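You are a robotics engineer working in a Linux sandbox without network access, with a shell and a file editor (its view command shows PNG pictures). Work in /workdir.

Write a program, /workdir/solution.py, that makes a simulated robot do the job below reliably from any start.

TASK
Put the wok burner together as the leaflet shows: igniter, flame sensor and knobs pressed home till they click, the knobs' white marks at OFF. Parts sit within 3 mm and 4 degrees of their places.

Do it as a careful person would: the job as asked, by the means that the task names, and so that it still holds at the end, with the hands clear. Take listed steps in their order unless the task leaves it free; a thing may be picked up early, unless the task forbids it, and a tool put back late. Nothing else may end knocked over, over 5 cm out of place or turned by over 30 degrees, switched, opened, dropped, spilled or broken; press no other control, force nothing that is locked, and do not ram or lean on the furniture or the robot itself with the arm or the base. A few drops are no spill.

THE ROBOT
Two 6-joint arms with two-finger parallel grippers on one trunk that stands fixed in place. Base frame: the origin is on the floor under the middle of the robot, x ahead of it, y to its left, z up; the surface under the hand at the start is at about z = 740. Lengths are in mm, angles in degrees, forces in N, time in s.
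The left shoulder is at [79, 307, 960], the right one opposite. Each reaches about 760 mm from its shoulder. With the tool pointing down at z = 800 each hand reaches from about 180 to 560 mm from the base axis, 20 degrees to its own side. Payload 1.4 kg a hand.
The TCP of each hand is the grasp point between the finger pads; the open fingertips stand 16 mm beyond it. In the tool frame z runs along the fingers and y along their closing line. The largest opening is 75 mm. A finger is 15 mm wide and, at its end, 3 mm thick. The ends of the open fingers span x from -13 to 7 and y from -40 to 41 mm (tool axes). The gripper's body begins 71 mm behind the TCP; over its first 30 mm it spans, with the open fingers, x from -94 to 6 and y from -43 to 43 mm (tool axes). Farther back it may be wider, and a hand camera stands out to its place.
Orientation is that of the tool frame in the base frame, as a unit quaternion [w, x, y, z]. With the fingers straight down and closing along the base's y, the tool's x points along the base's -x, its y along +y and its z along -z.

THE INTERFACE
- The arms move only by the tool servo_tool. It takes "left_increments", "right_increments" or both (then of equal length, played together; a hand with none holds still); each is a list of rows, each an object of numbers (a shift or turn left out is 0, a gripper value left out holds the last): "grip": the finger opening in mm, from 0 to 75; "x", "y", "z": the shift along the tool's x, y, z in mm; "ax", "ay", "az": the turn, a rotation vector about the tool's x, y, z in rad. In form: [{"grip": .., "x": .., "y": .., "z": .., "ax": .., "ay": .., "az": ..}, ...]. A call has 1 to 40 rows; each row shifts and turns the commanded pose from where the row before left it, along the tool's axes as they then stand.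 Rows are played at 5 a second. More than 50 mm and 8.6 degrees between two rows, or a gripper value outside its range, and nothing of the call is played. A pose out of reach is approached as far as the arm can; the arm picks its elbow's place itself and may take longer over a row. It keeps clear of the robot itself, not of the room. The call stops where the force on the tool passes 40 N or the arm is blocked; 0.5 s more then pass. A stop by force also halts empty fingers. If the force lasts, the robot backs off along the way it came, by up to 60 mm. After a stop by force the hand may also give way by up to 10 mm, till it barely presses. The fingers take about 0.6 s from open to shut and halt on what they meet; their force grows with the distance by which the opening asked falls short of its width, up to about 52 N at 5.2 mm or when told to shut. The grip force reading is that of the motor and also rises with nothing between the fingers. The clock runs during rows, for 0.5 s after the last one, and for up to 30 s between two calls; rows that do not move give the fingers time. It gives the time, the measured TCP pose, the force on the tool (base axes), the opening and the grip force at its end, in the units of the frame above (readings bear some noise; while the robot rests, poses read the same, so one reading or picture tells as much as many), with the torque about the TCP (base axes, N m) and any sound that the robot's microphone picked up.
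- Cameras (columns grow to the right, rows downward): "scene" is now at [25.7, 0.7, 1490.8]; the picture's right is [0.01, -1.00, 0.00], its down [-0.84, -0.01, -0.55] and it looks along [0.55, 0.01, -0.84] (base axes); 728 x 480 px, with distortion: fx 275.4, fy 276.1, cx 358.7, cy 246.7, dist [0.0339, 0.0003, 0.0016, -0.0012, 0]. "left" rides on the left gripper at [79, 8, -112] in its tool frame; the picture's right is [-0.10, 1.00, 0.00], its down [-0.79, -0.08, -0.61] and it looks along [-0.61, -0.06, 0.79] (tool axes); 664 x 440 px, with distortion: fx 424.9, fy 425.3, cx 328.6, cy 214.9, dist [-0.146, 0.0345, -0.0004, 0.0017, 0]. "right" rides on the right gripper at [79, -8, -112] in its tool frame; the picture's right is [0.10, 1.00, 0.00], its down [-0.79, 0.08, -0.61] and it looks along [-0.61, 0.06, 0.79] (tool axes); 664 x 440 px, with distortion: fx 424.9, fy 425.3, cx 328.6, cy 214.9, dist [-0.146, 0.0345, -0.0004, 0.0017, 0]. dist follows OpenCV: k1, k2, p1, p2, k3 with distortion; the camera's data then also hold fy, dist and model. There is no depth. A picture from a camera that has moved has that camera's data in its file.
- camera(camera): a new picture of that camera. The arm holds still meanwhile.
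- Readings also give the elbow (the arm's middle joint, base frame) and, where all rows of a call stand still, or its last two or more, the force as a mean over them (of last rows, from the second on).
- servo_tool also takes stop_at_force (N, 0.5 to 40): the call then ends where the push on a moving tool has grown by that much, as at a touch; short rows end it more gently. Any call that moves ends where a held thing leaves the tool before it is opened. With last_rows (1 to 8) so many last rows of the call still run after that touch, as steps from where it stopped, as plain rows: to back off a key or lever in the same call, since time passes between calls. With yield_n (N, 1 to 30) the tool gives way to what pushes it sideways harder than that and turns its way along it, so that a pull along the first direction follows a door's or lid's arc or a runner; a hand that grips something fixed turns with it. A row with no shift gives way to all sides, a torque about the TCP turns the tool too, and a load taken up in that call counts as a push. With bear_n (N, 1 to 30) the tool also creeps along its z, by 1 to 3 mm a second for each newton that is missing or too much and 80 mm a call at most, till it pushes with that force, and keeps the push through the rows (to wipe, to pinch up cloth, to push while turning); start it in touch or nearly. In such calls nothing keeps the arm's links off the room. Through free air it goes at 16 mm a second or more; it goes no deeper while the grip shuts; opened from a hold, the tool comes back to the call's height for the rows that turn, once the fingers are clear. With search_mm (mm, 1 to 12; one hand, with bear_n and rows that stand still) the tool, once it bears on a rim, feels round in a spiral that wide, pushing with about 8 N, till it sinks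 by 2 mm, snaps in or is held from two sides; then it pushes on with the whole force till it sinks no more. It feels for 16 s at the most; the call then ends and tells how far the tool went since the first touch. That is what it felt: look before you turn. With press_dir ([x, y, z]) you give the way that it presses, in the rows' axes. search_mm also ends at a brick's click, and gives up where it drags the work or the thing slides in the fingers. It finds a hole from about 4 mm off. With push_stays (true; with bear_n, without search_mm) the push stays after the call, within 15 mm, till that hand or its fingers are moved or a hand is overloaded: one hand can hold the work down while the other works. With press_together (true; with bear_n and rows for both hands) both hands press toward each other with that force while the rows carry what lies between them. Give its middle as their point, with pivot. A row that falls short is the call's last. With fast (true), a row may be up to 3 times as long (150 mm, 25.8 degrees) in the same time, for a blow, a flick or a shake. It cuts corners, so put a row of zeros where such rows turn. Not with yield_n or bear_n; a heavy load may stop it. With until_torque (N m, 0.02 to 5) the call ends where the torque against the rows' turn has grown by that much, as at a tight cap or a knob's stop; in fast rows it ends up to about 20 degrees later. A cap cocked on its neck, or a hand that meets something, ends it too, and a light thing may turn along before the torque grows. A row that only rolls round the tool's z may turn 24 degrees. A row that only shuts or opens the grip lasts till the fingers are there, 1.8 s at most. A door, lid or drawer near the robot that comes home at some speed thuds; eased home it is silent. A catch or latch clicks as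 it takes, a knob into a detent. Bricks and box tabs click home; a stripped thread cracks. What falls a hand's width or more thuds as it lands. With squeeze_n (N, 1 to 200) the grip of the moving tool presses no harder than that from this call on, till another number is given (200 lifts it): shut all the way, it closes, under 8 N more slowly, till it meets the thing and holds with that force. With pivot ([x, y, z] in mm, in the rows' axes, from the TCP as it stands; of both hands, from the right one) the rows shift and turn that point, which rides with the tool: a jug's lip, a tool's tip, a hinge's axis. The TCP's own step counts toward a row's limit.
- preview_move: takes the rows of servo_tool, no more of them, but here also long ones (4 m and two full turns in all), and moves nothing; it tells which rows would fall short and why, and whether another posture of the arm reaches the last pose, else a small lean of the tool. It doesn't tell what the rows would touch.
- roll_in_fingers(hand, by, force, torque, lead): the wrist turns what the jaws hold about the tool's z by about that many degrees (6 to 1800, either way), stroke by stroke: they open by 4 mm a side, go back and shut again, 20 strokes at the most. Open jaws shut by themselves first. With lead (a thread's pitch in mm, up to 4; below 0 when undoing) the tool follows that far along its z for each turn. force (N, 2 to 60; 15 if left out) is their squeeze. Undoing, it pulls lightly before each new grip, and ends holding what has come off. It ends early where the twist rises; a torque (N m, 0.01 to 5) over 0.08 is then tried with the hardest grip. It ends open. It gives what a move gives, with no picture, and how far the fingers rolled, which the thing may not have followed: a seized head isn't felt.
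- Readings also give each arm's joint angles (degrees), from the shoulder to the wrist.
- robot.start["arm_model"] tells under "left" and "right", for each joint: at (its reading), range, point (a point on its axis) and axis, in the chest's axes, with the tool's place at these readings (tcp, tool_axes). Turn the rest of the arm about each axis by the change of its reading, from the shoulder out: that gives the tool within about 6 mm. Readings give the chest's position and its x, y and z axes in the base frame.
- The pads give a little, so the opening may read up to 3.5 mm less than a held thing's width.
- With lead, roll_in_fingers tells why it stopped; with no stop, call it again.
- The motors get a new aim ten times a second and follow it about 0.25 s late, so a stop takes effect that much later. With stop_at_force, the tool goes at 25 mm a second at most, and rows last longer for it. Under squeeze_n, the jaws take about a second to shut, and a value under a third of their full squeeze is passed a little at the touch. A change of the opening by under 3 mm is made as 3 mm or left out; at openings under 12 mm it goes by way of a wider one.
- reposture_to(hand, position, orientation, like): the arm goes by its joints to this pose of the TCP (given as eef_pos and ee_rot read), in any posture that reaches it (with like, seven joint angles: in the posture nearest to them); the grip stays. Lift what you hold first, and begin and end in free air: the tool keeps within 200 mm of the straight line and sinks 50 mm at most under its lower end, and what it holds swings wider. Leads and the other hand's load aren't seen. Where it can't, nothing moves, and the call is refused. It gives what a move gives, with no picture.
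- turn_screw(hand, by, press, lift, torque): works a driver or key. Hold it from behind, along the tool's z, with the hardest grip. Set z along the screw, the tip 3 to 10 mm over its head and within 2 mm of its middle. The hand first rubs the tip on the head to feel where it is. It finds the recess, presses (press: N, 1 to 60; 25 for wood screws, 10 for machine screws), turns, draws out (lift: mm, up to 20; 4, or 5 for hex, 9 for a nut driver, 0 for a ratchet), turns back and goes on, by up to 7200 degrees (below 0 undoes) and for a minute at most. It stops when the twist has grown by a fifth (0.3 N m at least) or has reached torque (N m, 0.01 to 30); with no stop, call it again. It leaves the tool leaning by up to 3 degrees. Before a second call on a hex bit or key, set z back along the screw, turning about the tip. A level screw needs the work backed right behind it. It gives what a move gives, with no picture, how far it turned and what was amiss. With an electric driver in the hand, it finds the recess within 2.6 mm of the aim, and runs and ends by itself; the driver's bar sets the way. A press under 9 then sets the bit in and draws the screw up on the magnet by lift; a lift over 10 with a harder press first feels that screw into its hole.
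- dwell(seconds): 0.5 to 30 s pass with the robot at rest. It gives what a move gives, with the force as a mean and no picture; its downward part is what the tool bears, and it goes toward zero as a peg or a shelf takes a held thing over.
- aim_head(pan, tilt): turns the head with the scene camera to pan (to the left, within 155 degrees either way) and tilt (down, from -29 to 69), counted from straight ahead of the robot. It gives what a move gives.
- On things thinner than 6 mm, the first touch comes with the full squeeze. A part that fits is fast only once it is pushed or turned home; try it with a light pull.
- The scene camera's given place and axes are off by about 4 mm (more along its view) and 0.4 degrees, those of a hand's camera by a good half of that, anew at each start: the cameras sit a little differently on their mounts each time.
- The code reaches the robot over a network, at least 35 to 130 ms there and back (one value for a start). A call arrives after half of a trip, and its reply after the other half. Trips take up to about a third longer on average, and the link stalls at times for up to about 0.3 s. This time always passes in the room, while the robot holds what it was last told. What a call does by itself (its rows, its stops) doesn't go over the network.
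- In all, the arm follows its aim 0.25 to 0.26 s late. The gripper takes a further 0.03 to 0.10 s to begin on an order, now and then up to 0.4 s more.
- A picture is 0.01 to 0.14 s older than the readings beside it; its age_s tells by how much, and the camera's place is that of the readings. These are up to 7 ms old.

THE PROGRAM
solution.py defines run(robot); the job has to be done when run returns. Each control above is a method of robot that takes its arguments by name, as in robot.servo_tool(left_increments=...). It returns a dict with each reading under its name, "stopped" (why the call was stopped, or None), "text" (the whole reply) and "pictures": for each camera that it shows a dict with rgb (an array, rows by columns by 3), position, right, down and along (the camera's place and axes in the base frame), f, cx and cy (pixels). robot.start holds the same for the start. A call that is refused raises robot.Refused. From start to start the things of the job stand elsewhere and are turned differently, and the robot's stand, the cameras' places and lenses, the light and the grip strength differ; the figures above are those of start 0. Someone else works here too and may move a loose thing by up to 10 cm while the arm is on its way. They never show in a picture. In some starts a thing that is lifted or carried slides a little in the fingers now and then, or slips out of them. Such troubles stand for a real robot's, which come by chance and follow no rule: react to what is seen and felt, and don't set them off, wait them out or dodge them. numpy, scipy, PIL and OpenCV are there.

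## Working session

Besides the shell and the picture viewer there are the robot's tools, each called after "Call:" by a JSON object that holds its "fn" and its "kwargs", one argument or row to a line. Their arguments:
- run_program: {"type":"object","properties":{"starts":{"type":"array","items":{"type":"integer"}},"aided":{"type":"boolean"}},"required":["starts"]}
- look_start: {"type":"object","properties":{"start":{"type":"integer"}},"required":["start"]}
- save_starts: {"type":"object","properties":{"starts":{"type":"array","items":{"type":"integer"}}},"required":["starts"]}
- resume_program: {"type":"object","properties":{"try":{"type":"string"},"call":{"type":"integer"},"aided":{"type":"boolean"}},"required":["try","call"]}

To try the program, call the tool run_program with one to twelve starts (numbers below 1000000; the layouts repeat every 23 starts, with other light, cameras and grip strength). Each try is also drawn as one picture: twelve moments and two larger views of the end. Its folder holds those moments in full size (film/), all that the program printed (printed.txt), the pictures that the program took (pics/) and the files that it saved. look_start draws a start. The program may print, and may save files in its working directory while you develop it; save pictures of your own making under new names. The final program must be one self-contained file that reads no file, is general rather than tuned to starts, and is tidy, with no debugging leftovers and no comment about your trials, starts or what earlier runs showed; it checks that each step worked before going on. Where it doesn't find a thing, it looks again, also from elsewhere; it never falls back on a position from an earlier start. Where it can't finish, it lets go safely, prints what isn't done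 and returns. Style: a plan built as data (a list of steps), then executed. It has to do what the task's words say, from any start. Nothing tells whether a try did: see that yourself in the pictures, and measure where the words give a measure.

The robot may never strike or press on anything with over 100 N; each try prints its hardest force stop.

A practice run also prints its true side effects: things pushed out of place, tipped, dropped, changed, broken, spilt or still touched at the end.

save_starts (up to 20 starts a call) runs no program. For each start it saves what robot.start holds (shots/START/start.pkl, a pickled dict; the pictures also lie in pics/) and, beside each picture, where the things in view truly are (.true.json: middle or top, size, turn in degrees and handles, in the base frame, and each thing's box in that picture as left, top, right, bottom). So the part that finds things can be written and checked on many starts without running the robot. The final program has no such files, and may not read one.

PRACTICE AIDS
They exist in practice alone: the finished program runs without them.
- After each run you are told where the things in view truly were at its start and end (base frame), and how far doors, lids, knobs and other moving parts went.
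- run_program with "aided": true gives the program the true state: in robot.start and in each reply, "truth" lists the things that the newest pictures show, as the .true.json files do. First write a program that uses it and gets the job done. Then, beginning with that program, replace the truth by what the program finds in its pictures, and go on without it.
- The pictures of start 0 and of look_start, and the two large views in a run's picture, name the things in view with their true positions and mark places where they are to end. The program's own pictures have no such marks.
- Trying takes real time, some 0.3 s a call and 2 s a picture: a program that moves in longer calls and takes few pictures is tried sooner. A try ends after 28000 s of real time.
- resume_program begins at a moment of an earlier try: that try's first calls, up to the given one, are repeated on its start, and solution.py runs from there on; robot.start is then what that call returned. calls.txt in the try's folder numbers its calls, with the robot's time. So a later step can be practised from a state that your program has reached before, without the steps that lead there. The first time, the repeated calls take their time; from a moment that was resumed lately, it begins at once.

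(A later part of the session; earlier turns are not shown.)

```bash
cd /workdir && cat src/i_planner.py src/j_hands.py src/k_job.py
```

```text
# ---------------------------------------------------------------- choosing arms and grips

# A site for a part: the thing that it lies on, its pose from there in the base's axes, and how deep the part sinks in.
Site = namedtuple("Site", "on local entry")
# A hop carries a part to a site: `hold` is the tool's pose on the part, `spin` the part's turn on the site.
Hop = namedtuple("Hop", "cost arm grip hold site spin is_last")
HOP_COST, GRIP_PLAY, BACK_OFF = 5.0, 16, 60


def backed(tool, way):
    return tool @ pose((0, 0, -way))


def awkwardness(arm, tool, lean):
    """Steep hands, straight wrists and bent elbows work best."""
    joints = arm.chain.inverse(tool)
    if joints is None:
        return math.inf
    elbow, roll = np.degrees(joints[[2, 5]])
    return ((lean - 10) / 25) ** 2 + (roll / 70) ** 2 + (max(55 - elbow, 0) / 20) ** 2


class Planner:
    """Finds the easiest way for a part to its seat, by way of stops where it is taken anew."""

    def __init__(self, scene, part):
        self.scene, self.part = scene, part
        self.obstacles = [(thing.shape, thing.frame()) for thing in scene.things if thing is not part]

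    def room(self, shape, frame, obstacles):
        above_table = apply(frame, shape.points)[:, 2].min() - TABLE
        return min([above_table] + [clearance(shape, frame, *obstacle) for obstacle in obstacles])

    def crowding(self, arm, grip, tool, part_frame):
        """The cost of working near other things; infinite if the hand can't come and go there."""
        ways = [arm.nearest(backed(tool, way)) for way in (0, 20, BACK_OFF)]
        ends = [arm.chain.inverse(arm.reading_for(shifted(tool, rise * UP))) for rise in (0, self.part.kind.entry + 6)]
        if any(way is None for way in ways + ends):
            return math.inf
        obstacles, fingers = self.obstacles + [(self.part.shape, part_frame)], finger_bulk(grip.width + GRIP_PLAY)
        room = min(self.room(HAND, way, obstacles) for way in ways)
        if room < 1 or min(self.room(fingers, way, obstacles) for way in ways) < 0.3:
            return math.inf
        return (max(20 - room, 0) / 9) ** 2

    def first_hop(self, stops, seat):
        """The first hop of the best route, with the cost of the whole route; None if there is no route."""
        kind, sites = self.part.kind, [None, *stops, seat]
        frames = [self.part.frame()] + [self.scene.site_frame(site) for site in sites[1:]]
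        holds = [(arm, grip, lean, grip_pose(grip, turn, lean)) for arm in self.scene.mover.arms
                 for grip in kind.grips for turn in grip.turns for lean in range(-15, 60, 5)]
        spins = [pose(yaw=turn) for turn in (ANY_TURN if kind.is_round else [0])]
        costs = np.array([[[awkwardness(arm, frame @ spin @ hold, lean) for spin in spins]
                           for arm, _, lean, hold in holds] for frame in frames])
        costs += np.array([1.0 * bool(site and not site.entry) for site in sites])[:, None, None]
        if kind.clicks:
            costs[-1] += np.array([(lean / 14) ** 2 for _, _, lean, _ in holds])[:, None]
        checked = set()
        while True:
            best = costs.min(2)
            hops = best[:, None] + best[None] + HOP_COST
            totals, previous = shortest_path(hops.min(2), indices=0, return_predecessors=True)
            if math.isinf(totals[-1]):
                return None
            node, choices = len(sites) - 1, []
            while node:
                k = hops[previous[node], node].argmin()
                choices += [(end, k, costs[end, k].argmin()) for end in (node, previous[node])]
                node = previous[node]
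            if checked.issuperset(choices):
                break
            for node, k, spin in set(choices) - checked:
                arm, grip, _, hold = holds[k]
                costs[node, k, spin] += self.crowding(arm, grip, frames[node] @ spins[spin] @ hold, frames[node])
            checked.update(choices)
        (node, k, put), (_, _, taken) = choices[-2:]
        arm, grip, _, hold = holds[k]
        return Hop(totals[-1], arm, grip, spins[taken] @ hold, sites[node], spins[put] @ inv(spins[taken]),
                   node == len(sites) - 1)


# ---------------------------------------------------------------- handling

SLIDING_FORCE, PRESS_FORCES = 10.0, (8, 14, 20, 26, 32)


class Hands:
    """Takes, puts and presses things."""

    def __init__(self, scene):
        self.scene, self.mover = scene, scene.mover

    def reach_round(self, arm, thing, hold, grip):
        """Brings the open fingers to where they hold the thing, looking on the way."""
        self.mover.grip(arm, grip.width + GRIP_PLAY)
        self.mover.travel(arm, backed(thing.frame() @ hold, BACK_OFF))
        for way, tolerance in ((20, 2.0), (0, 0.8)):
            self.scene.look(arm)
            if (thing.score or 0) < SEEN:
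                self.scene.things.remove(thing)
                raise Failed("it is not where it was")
            tool = backed(thing.frame() @ hold, way)
            self.mover.steer(arm, tool if arm.nearest(tool) is None else arm.nearest(tool), tolerance)

    def pinch(self, arm, grip):
        self.mover.grip(arm, 0)
        if not grip.width - 4.5 < arm.opening < grip.width + 2:
            raise Failed("the fingers did not close on it squarely")

    def take(self, part, hop):
        """Grips the part; gives the hop that would put it back."""
        arm, scene = hop.arm, self.scene
        self.mover.make_way_for(arm)
        self.reach_round(arm, part, hop.hold, hop.grip)
        self.pinch(arm, hop.grip)
        if part.shape is part.kind.stored:
            holder = Thing(scene.belief, Shape(part.shape.solids[-1:]))
            holder.put(part, np.eye(4), np.zeros(6))
            holder.attach(scene.belief)
            scene.things.append(holder)
            part.shape = part.kind.shape
        part.loosen(sigmas((0.7, 0.7, 0.2), (0.7, 0.7, 2 * (not part.is_round))))
        scene.look(arm, gripping=True)
        carrier = min([scene.base, *scene.trays], key=lambda thing: np.linalg.norm(gap(thing.frame(), part.frame())[:3]))
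        origin = Site(carrier, self.misplacement(part, Site(carrier, np.eye(4), 0)), part.kind.entry)
        part.attach(arm)
        arm.load = part
        return hop._replace(site=origin, spin=np.eye(4), is_last=False)

    def misplacement(self, part, site):
        """The part's pose from the site."""
        return inv(self.scene.site_frame(site)) @ part.frame()

    def check_load(self, arm):
        self.scene.look(arm)
        if arm.opening < 4:
            raise Failed("it has slipped out of the fingers")

    def hover(self, part, hop, rise, tolerance):
        """Steers the held part to just above where it enters the site."""
        self.mover.steer(hop.arm, self.tool_over(part, hop, hop.site.entry + rise), tolerance)

    def tool_over(self, part, hop, height):
        return shifted(self.scene.site_frame(hop.site) @ hop.spin, height * UP) @ inv(part.local())

    def sink(self, part, hop, rest):
        """Lowers the held part into the site, stirring a little where it stays more than `rest` too high."""
        arm = hop.arm
        bottom = shifted(arm.aim, -(self.misplacement(part, hop.site)[2, 3] + 2) * UP)
        self.mover.glide(arm, bottom, 3)
        for radius in (1.5, 3, 4.5, 6):
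            if part.has_clicked or self.misplacement(part, hop.site)[2, 3] < rest:
                break
            pushed = arm.leaning(bottom, -(1 + radius / 2) * UP)
            self.mover.play({arm: [shifted(pushed, radius * heading(turn)) for turn in range(0, 450, 45)] + [pushed]})
        self.check_load(arm)
        off = self.misplacement(part, hop.site)[:3, 3]
        return part.has_clicked or off[2] < rest + 1 and math.hypot(*off[:2]) < 4

    def press(self, part, hop):
        """Presses harder and harder till the part clicks."""
        arm = hop.arm
        tool = arm.reading_for(self.tool_over(part, hop, -1))
        for force in PRESS_FORCES:
            if not part.has_clicked:
                self.mover.glide(arm, arm.leaning(tool, -force * UP), 8)
        self.mover.relax(arm)

    def put(self, part, hop):
        """Carries the held part to the site and sets it in."""
        arm, rest = hop.arm, 5 if part.kind.clicks and hop.site.entry else 1.5
        if np.linalg.norm(self.misplacement(part, hop.site)[:3, 3]) > rest + 1:
            self.mover.glide(arm, shifted(arm.aim, (part.kind.entry + 10) * UP), 5)
            self.mover.travel(arm, self.tool_over(part, hop, hop.site.entry + 30))
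            for _ in range(3):
                for rise, tolerance in ((9, 1.5), (3, 0.6)):
                    self.check_load(arm)
                    self.hover(part, hop, rise, tolerance)
                if self.sink(part, hop, rest):
                    break
                self.mover.glide(arm, shifted(arm.reading, (hop.site.entry + 12) * UP), 5)
            else:
                raise Failed("it does not go in")
        if part.kind.clicks and hop.is_last:
            self.press(part, hop)

    def release(self, arm, grip):
        """Lets go of what the hand holds, and backs away from it."""
        self.mover.relax(arm)
        part, arm.load = arm.load, None
        if part:
            part.attach(self.scene.base)
            part.loosen(sigmas(1.0, (1.5, 1.5, 1.5 * (not part.is_round))))
        self.mover.grip(arm, grip.width + GRIP_PLAY)
        self.mover.glide(arm, arm.in_reach(backed(arm.reading, 20)), 6)
        self.mover.glide(arm, arm.in_reach(backed(arm.aim, BACK_OFF - 20)), 15)
        self.scene.look(arm)

    def drag_base(self, goal):
        """Slides the base, held in both hands, with a pull that is matched to its friction on the way."""
        base, arms = self.scene.base, self.mover.arms
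        start = base.frame()
        holds, way = [inv(start) @ arm.frame() for arm in arms], gap(start, goal)[:3]
        course, forces = between(start, shifted(goal, 8 * unit(way))), [SLIDING_FORCE * unit(way) for _ in arms]
        for share in np.linspace(0, 1, 3 + int(np.linalg.norm(way) / 45))[1:]:
            tools = [course(share) @ hold for hold in holds]
            aims = [arm.leaning(arm.reading_for(tool), force) for arm, tool, force in zip(arms, tools, forces)]
            self.mover.play({arm: [between(arm.aim, arm.in_reach(aim))(k / 12) for k in range(1, 13)]
                             for arm, aim in zip(arms, aims)})
            forces = [(force + 0.15 * gap(arm.frame(), tool)[:3] * [1, 1, 0]).clip(-20, 20)
                      for arm, tool, force in zip(arms, tools, forces)]
        self.mover.play({arm: [between(arm.aim, arm.reading)(k / 8) for k in range(1, 9)] for arm in arms})
        felt, held = np.array([arm.frame()[:3, 3] for arm in arms]), np.array([hold[:3, 3] for hold in holds])
        turn = rot(UP * angle_about(UP, held[1] - held[0], felt[1] - felt[0]))
        place = felt.mean(0) - turn @ held.mean(0)
        base.put(self.scene.belief, pose((*place[:2], TABLE), turn), sigmas((5, 5, 0.3), (0.2, 0.2, 2)))
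        for arm in arms:
            self.scene.look(arm, gripping=True)

    def slide_base(self, goal):
        """Takes the base by its two near slots, one in each hand, and slides it to the goal."""
        base, arms = self.scene.base, self.mover.arms
        slots = sorted(sorted(SLOTS, key=lambda slot: (goal @ slot)[0, 3])[:2], key=lambda slot: -(goal @ slot)[1, 3])
        for arm, slot in zip(arms, slots):
            self.reach_round(arm, base, slot @ grip_pose(SLOT_GRIP, 180, 45), SLOT_GRIP)
            self.pinch(arm, SLOT_GRIP)
        for _ in range(2):
            if np.linalg.norm(gap(base.frame(), goal)[:3]) > 10:
                self.drag_base(goal)
        for arm in arms:
            self.mover.grip(arm, SLOT_GRIP.width + GRIP_PLAY)
        for arm in arms:
            self.release(arm, SLOT_GRIP)

    def carry(self, part, hop):
        """Makes one hop. A part that can't go there is put back."""
        try:
            back = self.take(part, hop)
            try:
                self.put(part, hop)
            except Failed as trouble:
                print(f"{part.kind.name}: {trouble}; it goes back")
                self.put(part, back)
        except Failed as trouble:
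            print(f"{part.kind.name}: {trouble}")
        self.release(hop.arm, hop.grip)


# ---------------------------------------------------------------- the job

Step = namedtuple("Step", "name action arguments", defaults=((),))


class Job:
    def __init__(self, robot):
        self.scene = Scene(robot)
        self.mover, self.hands = self.scene.mover, Hands(self.scene)
        self.free_seats, self.fitted, self.base_home = list(SEATS), [], None

    def survey(self):
        self.scene.survey()
        self.base_home = self.scene.base.frame()

    def move_base(self, goal):
        for _ in range(3):
            for arm in self.mover.arms:
                self.mover.park(arm)
            self.hands.slide_base(goal)
            off = gap(self.scene.base.frame(), goal)
            if math.hypot(*off[:2]) < 15 and abs(off[5]) < 0.08:
                return
        raise Failed("the base does not come along")

    def draw_base_near(self):
        """The burner is out of reach where it stands, so the base is drawn in between the trays."""
        x, y = np.mean([tray.frame()[:2, 3] for tray in self.scene.trays], axis=0)
        self.move_base(pose((x - 60, y, TABLE), yaw=90 * round(yaw_of(self.base_home) / 90)))

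    def put_base_back(self):
        self.move_base(self.base_home)

    def site_of(self, seat):
        on = next((part for part, _ in self.fitted if part.kind is seat.on), self.scene.base)
        return Site(on, seat.local, seat.kind.entry)

    def is_seated(self, part, site):
        off = self.hands.misplacement(part, site)
        is_down = part.has_clicked if part.kind.clicks else np.linalg.norm(off[:3, 3]) < 2.5 and tilt_of(off) < 3
        return is_down and (part.is_round or abs(yaw_of(off)) < 3)

    def choose(self, seat, parts):
        """The part that is easiest to bring to the seat, and its first hop."""
        kind, site = seat.kind, self.site_of(seat)
        stops = [self.site_of(other) for other in self.free_seats if other.kind is kind is SUPPORT and other is not seat]
        stops += [Site(self.scene.base, local, 0) for local in BETWEEN_SPINDLES if not kind.is_round]
        stops += [site] * kind.clicks
        options = [(part, Planner(self.scene, part).first_hop(stops, site)) for part in self.scene.find(parts)]
        options = [(part, hop) for part, hop in options if hop]
        if not options:
            raise Failed("it is out of reach")
        return min(options, key=lambda option: option[1].cost)

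    def fit(self, kind):
        """Brings a part of this kind to the farthest of its free seats."""
        seat = max((seat for seat in self.free_seats if seat.kind is kind),
                   key=lambda seat: self.scene.site_frame(self.site_of(seat))[:2, 3] @ [2, 1])
        parts = [part for part in self.scene.parts if part.kind is kind and all(part is not done for done, _ in self.fitted)]
        for _ in range(6):
            part, hop = self.choose(seat, parts)
            self.hands.carry(part, hop)
            site = self.site_of(seat)
            if self.is_seated(part, site):
                part.put(self.scene.base, inv(self.scene.base.frame()) @ self.scene.site_frame(site),
                         sigmas((0.7, 0.7, 0.2), (0.2, 0.2, 2 * (not part.is_round))))
                self.fitted.append((part, seat))
                self.free_seats = [other for other in self.free_seats if other is not seat]
                return
            parts = [part] if part in self.scene.things else parts
        raise Failed("it does not come to sit in its place")

    def clear_hands(self):
        for arm in self.mover.arms:
            self.mover.park(arm)


def build_plan(job):
    return [Step("find the base and the parts", job.survey),
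            Step("draw the base near", job.draw_base_near),
            *(Step(f"fit the {seat.kind.name}", job.fit, (seat.kind,)) for seat in SEATS),
            Step("put the base back", job.put_base_back),
            Step("clear the hands", job.clear_hands)]


def run(robot):
    plan = build_plan(Job(robot))
    for number, step in enumerate(plan):
        try:
            step.action(*step.arguments)
        except Failed as trouble:
            print(f"Could not {step.name}: {trouble}. Not done:", ", ".join(later.name for later in plan[number:]))
            return
```

```bash
cd /workdir && cat dev.py mk.sh src/zz_rec.py rp.py off.py ov.py ed.py; ls runs | tail -12
```

```text
# ======== dev wrappers
import time, traceback
np.set_printoptions(suppress=True,linewidth=200,precision=1)
DEV={}
def nm(t): return t.kind.name[:3]+t.kind.name[-2:] if t.kind else 'base' if t.shape is BASE else 'tray' if t.shape is TRAY else 'hold'
def off_txt(f): return '%s tilt %.1f yaw %.1f'%(f[:3,3].round(1),tilt_of(f),yaw_of(f))
def wrapm(cls,name,after=None,before=None):
    o=getattr(cls,name)
    def f(s,*a,**k):
        if before: before(s,*a,**k)
        r=o(s,*a,**k)
        if after: after(s,r,*a,**k)
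        return r
    setattr(cls,name,f)
def P(*a): print('%3d %4.0f'%(len(DEV['rec'].log),DEV['rec'].t),*a,flush=True)
def _look(s,r,arm,gripping=False):
    P('   look',arm.side[0],'f%.2f'%(arm.fingers.score or 0),' '.join('%s%.2f'%(nm(t),t.score) for t in s.things if t.score is not None))
    if DEV.get('on_look'): DEV['on_look'](s,arm,r)
wrapm(Scene,'look',_look)
wrapm(Scene,'search',lambda s,r,pic,arm,things,*a:P('   found',[(nm(t),t.frame()[:3,3].round().tolist(),round(float(t.score),2)) for t in things if t in s.things]))
wrapm(Mover,'steer',lambda s,r,arm,tool,tol=0:P('   steer err',gap(arm.frame(),tool)*[1,1,1,57,57,57],'lag',gap(arm.reading,arm.aim)[:3]))
wrapm(Hands,'take',before=lambda s,p,h:P('TAKE',nm(p),p.frame()[:3,3].round(),h.arm.side,'w',h.grip.width,'lean %.0f'%(180-tilt_of(h.hold)),'last' if h.is_last else 'stop',h.site.local[:3,3].round(),'cost %.0f'%h.cost),
      after=lambda s,r,p,h:P('  held: opening %.1f'%h.arm.opening,'vs plan',off_txt(h.hold@p.local())))
wrapm(Hands,'check_load',lambda s,r,arm:P('   load',arm.load.local()[:3,3],'open %.1f'%arm.opening,'off',off_txt(s.misplacement(arm.load,DEV['hop'].site))))
wrapm(Hands,'put',before=lambda s,p,h:DEV.update(hop=h,part=p),after=lambda s,r,p,h:P('  put ->',r,off_txt(s.misplacement(p,h.site))))
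wrapm(Hands,'sink',lambda s,r,p,h,rest:P('  sink ->',r))
wrapm(Hands,'release',lambda s,r,arm,g:DEV.get('part') and P('  released',off_txt(s.misplacement(DEV['part'],DEV['hop'].site))))
wrapm(Hands,'slide_base',before=lambda s,g:(DEV.pop('part',0),P('SLIDE',off_txt(s.scene.base.frame()),'to',off_txt(g))),after=lambda s,r,g:P('  slid',off_txt(s.scene.base.frame())))
def _send(s,r,rows):
    d=DEV['rec'].log[-1][2] if not DEV.get('replay') else DEV['rec'].last
    if d.get('heard'): P('   HEARD',d['heard'])
    f=sys._getframe(3).f_code.co_name,sys._getframe(4).f_code.co_name
    if {'sink','press'}&set(f) and 'steer' not in f and 'travel' not in f:
        for arm in rows: P('    ',f[1] if f[0]=='glide' else f[0],arm.side[0],'lag',gap(arm.reading,arm.aim)[:3],'F',np.array(d[arm.side+'_wrist_force']),'off' if arm.load else '',off_txt(DEV['job'].hands.misplacement(arm.load,DEV['hop'].site)) if arm.load else arm.reading[:3,3])
import sys
wrapm(Mover,'send',_send)
wrapm(Hands,'drag_base',lambda s,r,g:P('  dragged',off_txt(s.scene.base.frame())))
wrapm(Job,'__init__',lambda s,r,robot:DEV.update(job=s))
_run=run
def run(robot):
    rec=DEV['rec']=robot if DEV.get('replay') else Rec(robot)
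    try: _run(rec)
    except Exception: traceback.print_exc(file=sys.stdout)
    P('END',[nm(p) for p,_ in DEV['job'].fitted])
    if not DEV.get('replay'): rec.save()
cat src/[a-y]_*.py src/zz_rec.py dev.py > solution.py; python -m pyflakes solution.py 2>/dev/null | head; python -c "exec(open('solution.py').read())"
class Rec:
    """dev: records every call"""
    def __init__(s,robot):
        s.r=robot;s.start=robot.start;s.Refused=robot.Refused;s.log=[];s.t=0
    def __getattr__(s,name):
        def f(**kw):
            d=getattr(s.r,name)(**kw);e=dict(d);s.t=d.get('time_s',s.t)
            if e.get('pictures'):
                e['pictures']={k:dict(v,rgb=cv2.imencode('.png',np.asarray(v['rgb']))[1]) for k,v in e['pictures'].items()}
            s.log.append((name,kw,e));return d
        return f
    def save(s):
        import pickle
        pickle.dump((dict(s.start),s.log),open('rec.pkl','wb'))
# exact replay: python rp.py RUN [START] [UPTO] -> tmp/ov/CALL.png overlays, tmp/st/CALL.pkl states (before each look)
import sys,glob,os,pickle,shutil,io
import off
from off import Replay
run_,start=int(sys.argv[1]),(int(sys.argv[2]) if len(sys.argv)>2 and sys.argv[2]!='-' else None)
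upto=int(sys.argv[3]) if len(sys.argv)>3 else 10**9
d=glob.glob(f'/workdir/runs/{run_:03d}_start{"*" if start is None else start}')[0]
src=open(d+'/solution.py' if os.path.exists(d+'/solution.py') else f'/workdir/solution.py').read()
exec(compile(src,'sol','exec'))
for p in ('tmp/ov','tmp/st'): shutil.rmtree(p,ignore_errors=True);os.makedirs(p)
class Rp(Replay):
    t=0
    def __init__(s,*a):
        super().__init__(*a);s.full=s.log;s.log=[];s.Refused=KeyError
    def __getattr__(s,name):
        def f(**kw):
            n,k,e=s.full[len(s.log)]
            if len(s.log)>=upto: os._exit(0)
            assert n==name,(n,name,len(s.log))
            s.log.append(0);s.last=off.unpack(e);s.t=e.get('time_s',s.t);return s.last
        return f
r=Rp(run_,start);DEV['replay']=True
G=globals()
class Pk(pickle.Pickler):
    def persistent_id(s,o):
        if isinstance(o,Rp): return ('robot',)
        if isinstance(o,(Shape,Kind)):
            for n,v in G.items():
                if n.isupper():
                    if v is o: return (n,)
                    if isinstance(v,Kind):
                        if v.shape is o: return (n,'shape')
                        if v.stored is o: return (n,'stored')
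def before(s,arm,gripping=False):
    with open(f'tmp/st/{len(r.log)+1:04d}.pkl','wb') as f: Pk(f).dump((s,arm,gripping,r.full[len(r.log)][2]))
wrapm(Scene,'look',before=before)
def on_look(s,arm,pic):
    cv2.imwrite(f'tmp/ov/{len(r.log):04d}.png',off.overlay(s,arm,pic,2)[:,:,::-1])
DEV['on_look']=on_look
run(r)
# offline helpers
import pickle,glob,time,sys,os
for f in sorted(glob.glob('/workdir/src/[a-y]_*.py')): exec(compile(open(f).read(),f,'exec'))
from tools import sheet
np.set_printoptions(suppress=True,linewidth=200,precision=2)
def rec(run,start=None):
    f=glob.glob(f'/workdir/runs/{run:03d}_start{"*" if start is None else start}/rec.pkl')[0]
    return pickle.load(open(f,'rb'))
def unpack(e):
    e=dict(e)
    if e.get('pictures'): e['pictures']={k:dict(v,rgb=cv2.imdecode(v['rgb'],1)) for k,v in e['pictures'].items()}
    return e
class Replay:
    def __init__(s,run,start=None): s.start,s.log=rec(run,start)[:2];s.i=0;s.truth={}
    def __getattr__(s,name):
        def f(**kw):
            n,k,e=s.log[s.i];s.i+=1
            assert n==name,(n,name,s.i)
            for t in e.get('truth') or []: s.truth[(t['name'],tuple(t['centre']))]=t
            s.last=unpack(e);return s.last
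        return f
def overlay(scene,arm,pic,scale=1.5):
    im=cv2.resize((255*(pic.rgb/255.)**.7).astype(np.uint8),None,fx=scale,fy=scale,interpolation=cv2.INTER_CUBIC);txt=[]
    for t in scene.things+([arm.fingers] if arm.fingers.shape and not arm.load else []):
        fr=t.relative_to(arm.camera)[0];c=pic.visible(t.shape,fr,[] if t is arm.fingers else scene.surroundings(arm,t))
        if not len(c.place): continue
        P=pic.project(c.place)
        for p,o in zip(P,c.is_outline):
            u,v=((p+.5)*scale-.5).round().astype(int); im[v:v+2,u:u+2]=(255,0,0) if o else (0,200,255)
        txt.append((P.mean(0)*scale,'-' if t.score is None else '%.2f'%t.score))
    im=np.ascontiguousarray(im[::-1,::-1])
    for p,t in txt: cv2.putText(im,t,(int(im.shape[1]-p[0]),int(im.shape[0]-p[1])),0,.5,(255,255,0),1)
    return im
def stored(kind): return kind.stored or kind.shape

def state(n):
    G=globals()
    class U(pickle.Unpickler):
        def persistent_load(s,p):
            if p[0]=='robot': return None
            return G[p[0]] if len(p)==1 else getattr(G[p[0]],p[1])
        def find_class(s,m,n): return G[n] if m=='__main__' else super().find_class(m,n)
    sc,arm,gr,e=U(open(f'/workdir/tmp/st/{n:04d}.pkl','rb')).load()
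    class One:
        def camera(s,camera): return unpack(e)
    sc.robot=One();return sc,arm,gr
# python ov.py COLS SCALE [crop x0,y0,x1,y1] calls...
import sys,cv2,numpy as np
from tools import sheet
cols,scale=int(sys.argv[1]),float(sys.argv[2]);a=sys.argv[3:];crop=None
if ',' in a[0]: crop=list(map(int,a.pop(0).split(',')))
ims=[cv2.imread(f'/workdir/tmp/ov/{int(n):04d}.png')[:,:,::-1] for n in a]
if crop: ims=[i[crop[1]:crop[3],crop[0]:crop[2]] for i in ims]
sheet(ims,cols,flip=False,scale=scale,labels=a)
def edit(p,*pairs):
    p='/workdir/'+p;s=open(p).read()
    for a,b in pairs:
        if isinstance(a,tuple):
            i=s.index(a[0]);j=s.index(a[1],i) if a[1] else len(s);s=s[:i]+b+s[j:]
        else:
            assert s.count(a)==1,(p,a,s.count(a));s=s.replace(a,b)
    open(p,'w').write(s)
012_start22
012_start4
012_start41
013_start23
013_start27
013_start33
013_start43
013_start45
014_start1
015_start1
016_start1
016_start30
```

```bash
cd /workdir && grep -n "TAKE\|pan support\|Could" runs/016_start1/printed.txt | head -40; awk '$1>=270 && $1<=375' runs/016_start1/printed.txt | cut -c1-190
```

```text
34: 73  166 TAKE igner [ 349. -236.  744.] right w 12 lean 15 last [-72.  30.  70.] cost 7
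57:108  220 TAKE flaor [ 350. -337.  744.] right w 12 lean 5 last [72. 30. 70.] cost 6
80:134  262 TAKE burdy [526. 275. 744.] left w 22 lean 15 last [ 0. 30. 70.] cost 5
100:160  304 TAKE outwn [366. 269. 744.] left w 14 lean 0 last [ 0.  0. 16.] cost 6
124:196  358 TAKE outng [441. 396. 744.] left w 21 lean 10 last [ 0.  0. 10.] cost 5
144:223  398 TAKE innwn [550. 412. 744.] left w 38 lean 10 last [ 0.  0. 16.] cost 6
164:249  439 TAKE innap [325. 404. 744.] left w 42 lean 10 last [ 0.  0. 21.] cost 6
184:274  478 TAKE panrt [ 421. -379.  744.] right w 12 lean 25 last [-74. 104.  70.] cost 9
233:pan support: it does not go in; it goes back
247:359  625 TAKE panrt [ 419. -379.  745.] right w 12 lean 25 last [-74. 104.  70.] cost 9
296:pan support: it does not go in; it goes back
310:445  759 TAKE panrt [ 418. -375.  746.] right w 12 lean 30 last [-74. 104.  70.] cost 8
359:pan support: it does not go in; it goes back
387:539  910 TAKE panrt [ 419. -378.  745.] right w 12 lean 30 last [-74. 104.  70.] cost 8
436:pan support: it does not go in; it goes back
451:614 1037 TAKE panrt [ 419. -380.  745.] right w 12 lean 30 last [-74. 104.  70.] cost 8
500:pan support: it does not go in; it goes back
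515:696 1170 TAKE panrt [ 419. -378.  745.] right w 12 lean 30 last [-74. 104.  70.] cost 8
564:pan support: it does not go in; it goes back
593:Could not fit the pan support: it does not come to sit in its place. Not done: fit the pan support, fit the pan support, fit the pan support, fit the pan support, fit the knob, fit the knob, put the base back, clear the hands
274  478    look l f0.96 tray0.95 base0.82 outwn0.52 innap0.61 outng0.78 burdy0.78 innwn0.44
274  478   released [ 0.4 -0.2 -1. ] tilt 1.0 yaw 30.1
274  478 TAKE panrt [ 421. -379.  744.] right w 12 lean 25 last [-74. 104.  70.] cost 9
278  492    look r f0.80 tray0.94 panrt0.92 panrt0.88
279  496    steer err [ 0.4 -0.   1.2  0.1 -0.1  0.1] lag [-0.4  0.1 -0.5]
280  496    look r f0.88 tray0.90 panrt0.94 panrt0.90
282  499    steer err [-0.1  0.6 -0.  -0.  -0.  -0. ] lag [-1.2  0.4 -0.9]
284  500    look r f0.88 tray0.90 panrt0.82 panrt0.88
284  500   held: opening 11.8 vs plan [-1.8 -0.5 -0.1] tilt 0.4 yaw -0.1
288  513    look r f0.88 tray0.95 base0.81 igner0.85 panrt0.94 outng0.64
288  513    load [ 3.2  0.1 64.9] open 11.8 off [ -6.2 -16.4  36.2] tilt 0.6 yaw -0.4
291  517    steer err [ 0.3  0.4  0.3 -0.  -0.   0.1] lag [ 4.5  5.3 14.1]
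292  517    look r f0.88 tray0.95 base0.79 igner0.70 panrt0.92 outng0.67
292  517    load [ 3.9  0.  64.7] open 11.8 off [-1.7  2.2 25.4] tilt 0.5 yaw -0.2
295  520    steer err [-0.3  0.3 -1.2 -0.1 -0.2 -0.1] lag [ 4.2  4.9 16.3]
296  523      sink r lag [3.5 4.5 0.5] F [2.1 0.7 2.6] off [ 1.7 -0.3 14.9] tilt 1.3 yaw 0.1
297  526      sink r lag [ 0.2  0.9 -8.3] F [1.  0.8 3.8] off [ 1.5  0.1 14.6] tilt 1.3 yaw 0.1
298  529      sink r lag [ -1.9   0.4 -11.6] F [-6.6 -6.   2.9] off [ 1.2 -0.9 14.1] tilt 1.4 yaw 0.1
299  532      sink r lag [ -3.3  -1.8 -16.1] F [1.3 1.4 3.5] off [ 1.4 -0.  14.7] tilt 1.3 yaw 0.2
300  534      sink r lag [ -4.3  -4.5 -19.7] F [0.5 0.1 6.3] off [ 1.5  1.6 14.4] tilt 1.2 yaw 0.4
301  534    look r f0.88 tray0.95 base0.93 igner0.80 panrt0.91 outng0.88
301  534    load [ 4.   0.  64.7] open 11.8 off [ 1.6  1.9 16.5] tilt 1.4 yaw 0.3
301  534   sink -> False
303  538    look r f0.88 tray0.95 base0.78 igner0.73 panrt0.93 outng0.71
303  538    load [ 4.4 -0.1 64.4] open 11.8 off [-8.5  1.5 28.8] tilt 1.6 yaw 0.5
309  546    steer err [ 0.7  1.1  2.3  0.3 -0.2  0. ] lag [ 4.1  6.6 16.9]
310  546    look r f0.88 tray0.95 base0.93 igner0.76 panrt0.92 outng0.87
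310  546    load [ 5.  -0.  64.1] open 11.8 off [-3.4  0.8 23. ] tilt 0.7 yaw 0.2
318  553    steer err [-0.5 -0.1 -0.6 -0.1  0.1 -0.2] lag [ 4.   5.4 14.7]
319  556      sink r lag [ 4.5  5.5 -2.3] F [-1.6 -1.8  2.4] off [ 1.3  0.1 15.8] tilt 1.4 yaw 0.4
320  558      sink r lag [  0.3   2.5 -11.4] F [1.2 1.  5. ] off [ 0.9 -0.5 15.6] tilt 1.2 yaw 0.3
321  561      sink r lag [ -0.8   0.5 -15.3] F [1.4 0.6 4.8] off [ 0.8  0.2 15.5] tilt 1.2 yaw 0.3
322  564      sink r lag [ -2.7  -0.8 -19. ] F [2.  2.6 6.1] off [ 0.8 -0.1 15.5] tilt 1.3 yaw 0.3
323  567      sink r lag [ -4.6  -2.6 -22.9] F [2.3 1.9 6. ] off [ 0.9  0.6 15.2] tilt 1.1 yaw 0.3
324  567    look r f0.88 tray0.95 base0.94 igner0.78 panrt0.91 outng0.87
324  567    load [ 5.   0.  63.9] open 11.8 off [ 1.6  1.4 17.4] tilt 1.4 yaw 0.4
324  567   sink -> False
326  571    look r f0.88 tray0.95 base0.78 igner0.82 panrt0.93 outng0.87
326  571    load [ 5.2  0.2 63.7] open 11.8 off [-7.9  0.2 28. ] tilt 1.6 yaw 0.3
327  572    steer err [ 1.2  0.9  2.2 -0.1 -0.5 -0.2] lag [ 4.6  6.2 16.3]
328  572    look r f0.88 tray0.95 base0.95 igner0.70 panrt0.91 outng0.85
328  572    load [ 5.   0.2 63.6] open 11.8 off [-2.   0.1 23.5] tilt 0.4 yaw 0.2
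334  578    steer err [-0.5 -0.1  0.  -0.1  0.  -0.1] lag [ 3.3  7.2 11.5]
335  581      sink r lag [ 0.2  4.4 -5.3] F [1.  0.8 3.1] off [ 6.3 -0.4 15.8] tilt 1.9 yaw -0.0
336  584      sink r lag [ -3.4   1.1 -14. ] F [-3.8 -3.1  3.3] off [ 6.1 -0.5 15.4] tilt 2.1 yaw -0.1
337  586      sink r lag [ -4.9  -1.2 -18.1] F [1.1 1.3 6.9] off [ 6.3  0.1 15.4] tilt 1.8 yaw 0.0
338  589      sink r lag [ -7.   -2.4 -22. ] F [3.8 1.9 6.6] off [ 6.3 -0.3 15.4] tilt 1.8 yaw 0.0
339  592      sink r lag [ -8.5  -4.2 -25.3] F [2.6 2.6 6.8] off [ 6.3  0.1 15. ] tilt 1.8 yaw -0.1
340  592    look r f0.88 tray0.95 base0.92 igner0.80 panrt0.92 outng0.85
340  592    load [ 5.1  0.2 63.5] open 11.8 off [ 6.9 -0.5 16.7] tilt 2.1 yaw -0.1
340  592   sink -> False
345  609    look r f0.88 tray0.93 panrt0.95 panrt0.79
345  609    load [ 3.3  0.2 63.9] open 11.8 off [-1.6 -1.4 58.3] tilt 0.7 yaw 0.1
348  613    steer err [ 1.2  0.6  1.5 -0.2 -0.1  0.2] lag [ 4.5  0.3 10. ]
349  613    look r f0.88 tray0.93 panrt0.94 panrt0.94
349  613    load [ 3.1  0.3 64.2] open 11.8 off [-0.3 -1.5 23.3] tilt 0.2 yaw -0.2
352  616    steer err [-0.4 -0.2 -0.   0.2  0.1  0.1] lag [2.5 1.4 9. ]
353  619      sink r lag [2.3 0.9 5.9] F [0.  0.4 0.3] off [-0.4  0.6  1.1] tilt 0.1 yaw 0.1
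354  619    look r f0.88 tray0.92 panrt0.83 panrt0.68
354  619    load [ 3.8 -0.9 64.2] open 11.8 off [-0.5 -0.7  1. ] tilt 0.9 yaw -0.4
354  619   sink -> True
354  619   put -> None [-0.5 -0.7  1. ] tilt 0.9 yaw -0.4
359  625    look r f0.85 tray0.94 panrt0.93 panrt0.88
359  625   released [ 0.2 -1.3  0.5] tilt 1.0 yaw -0.1
359  625 TAKE panrt [ 419. -379.  745.] right w 12 lean 25 last [-74. 104.  70.] cost 9
362  627    look r f0.82 tray0.94 panrt0.92 panrt0.82
364  631    steer err [-1.2  0.6  0.3  0.   0.1  0.4] lag [-1.3  2.3  3.9]
365  631    look r f0.85 tray0.93 panrt0.94 panrt0.89
366  633    steer err [ 0.  -0.3 -0.7 -0.2  0.1 -0.5] lag [-1.1  1.5  3.3]
368  634    look r f0.85 tray0.92 panrt0.82 panrt0.75
368  634   held: opening 11.8 vs plan [-1.3 -0.7  0.4] tilt 0.4 yaw -0.1
372  647    look r f0.85 tray0.95 base0.82 igner0.79 panrt0.91 outng0.71
372  647    load [ 4.3  0.3 63.7] open 11.8 off [-17.5  -1.6  44.4] tilt 2.1 yaw -0.4
374  650    steer err [ 0.4 -0.4  2.2 -0.  -0.3 -0. ] lag [ 5.1  7.  18. ]
375  650    look r f0.85 tray0.95 base0.90 igner0.71 panrt0.93 outng0.85
375  650    load [ 4.   0.3 63.7] open 11.8 off [-0.7  1.4 23.1] tilt 0.1 yaw 0.1
```

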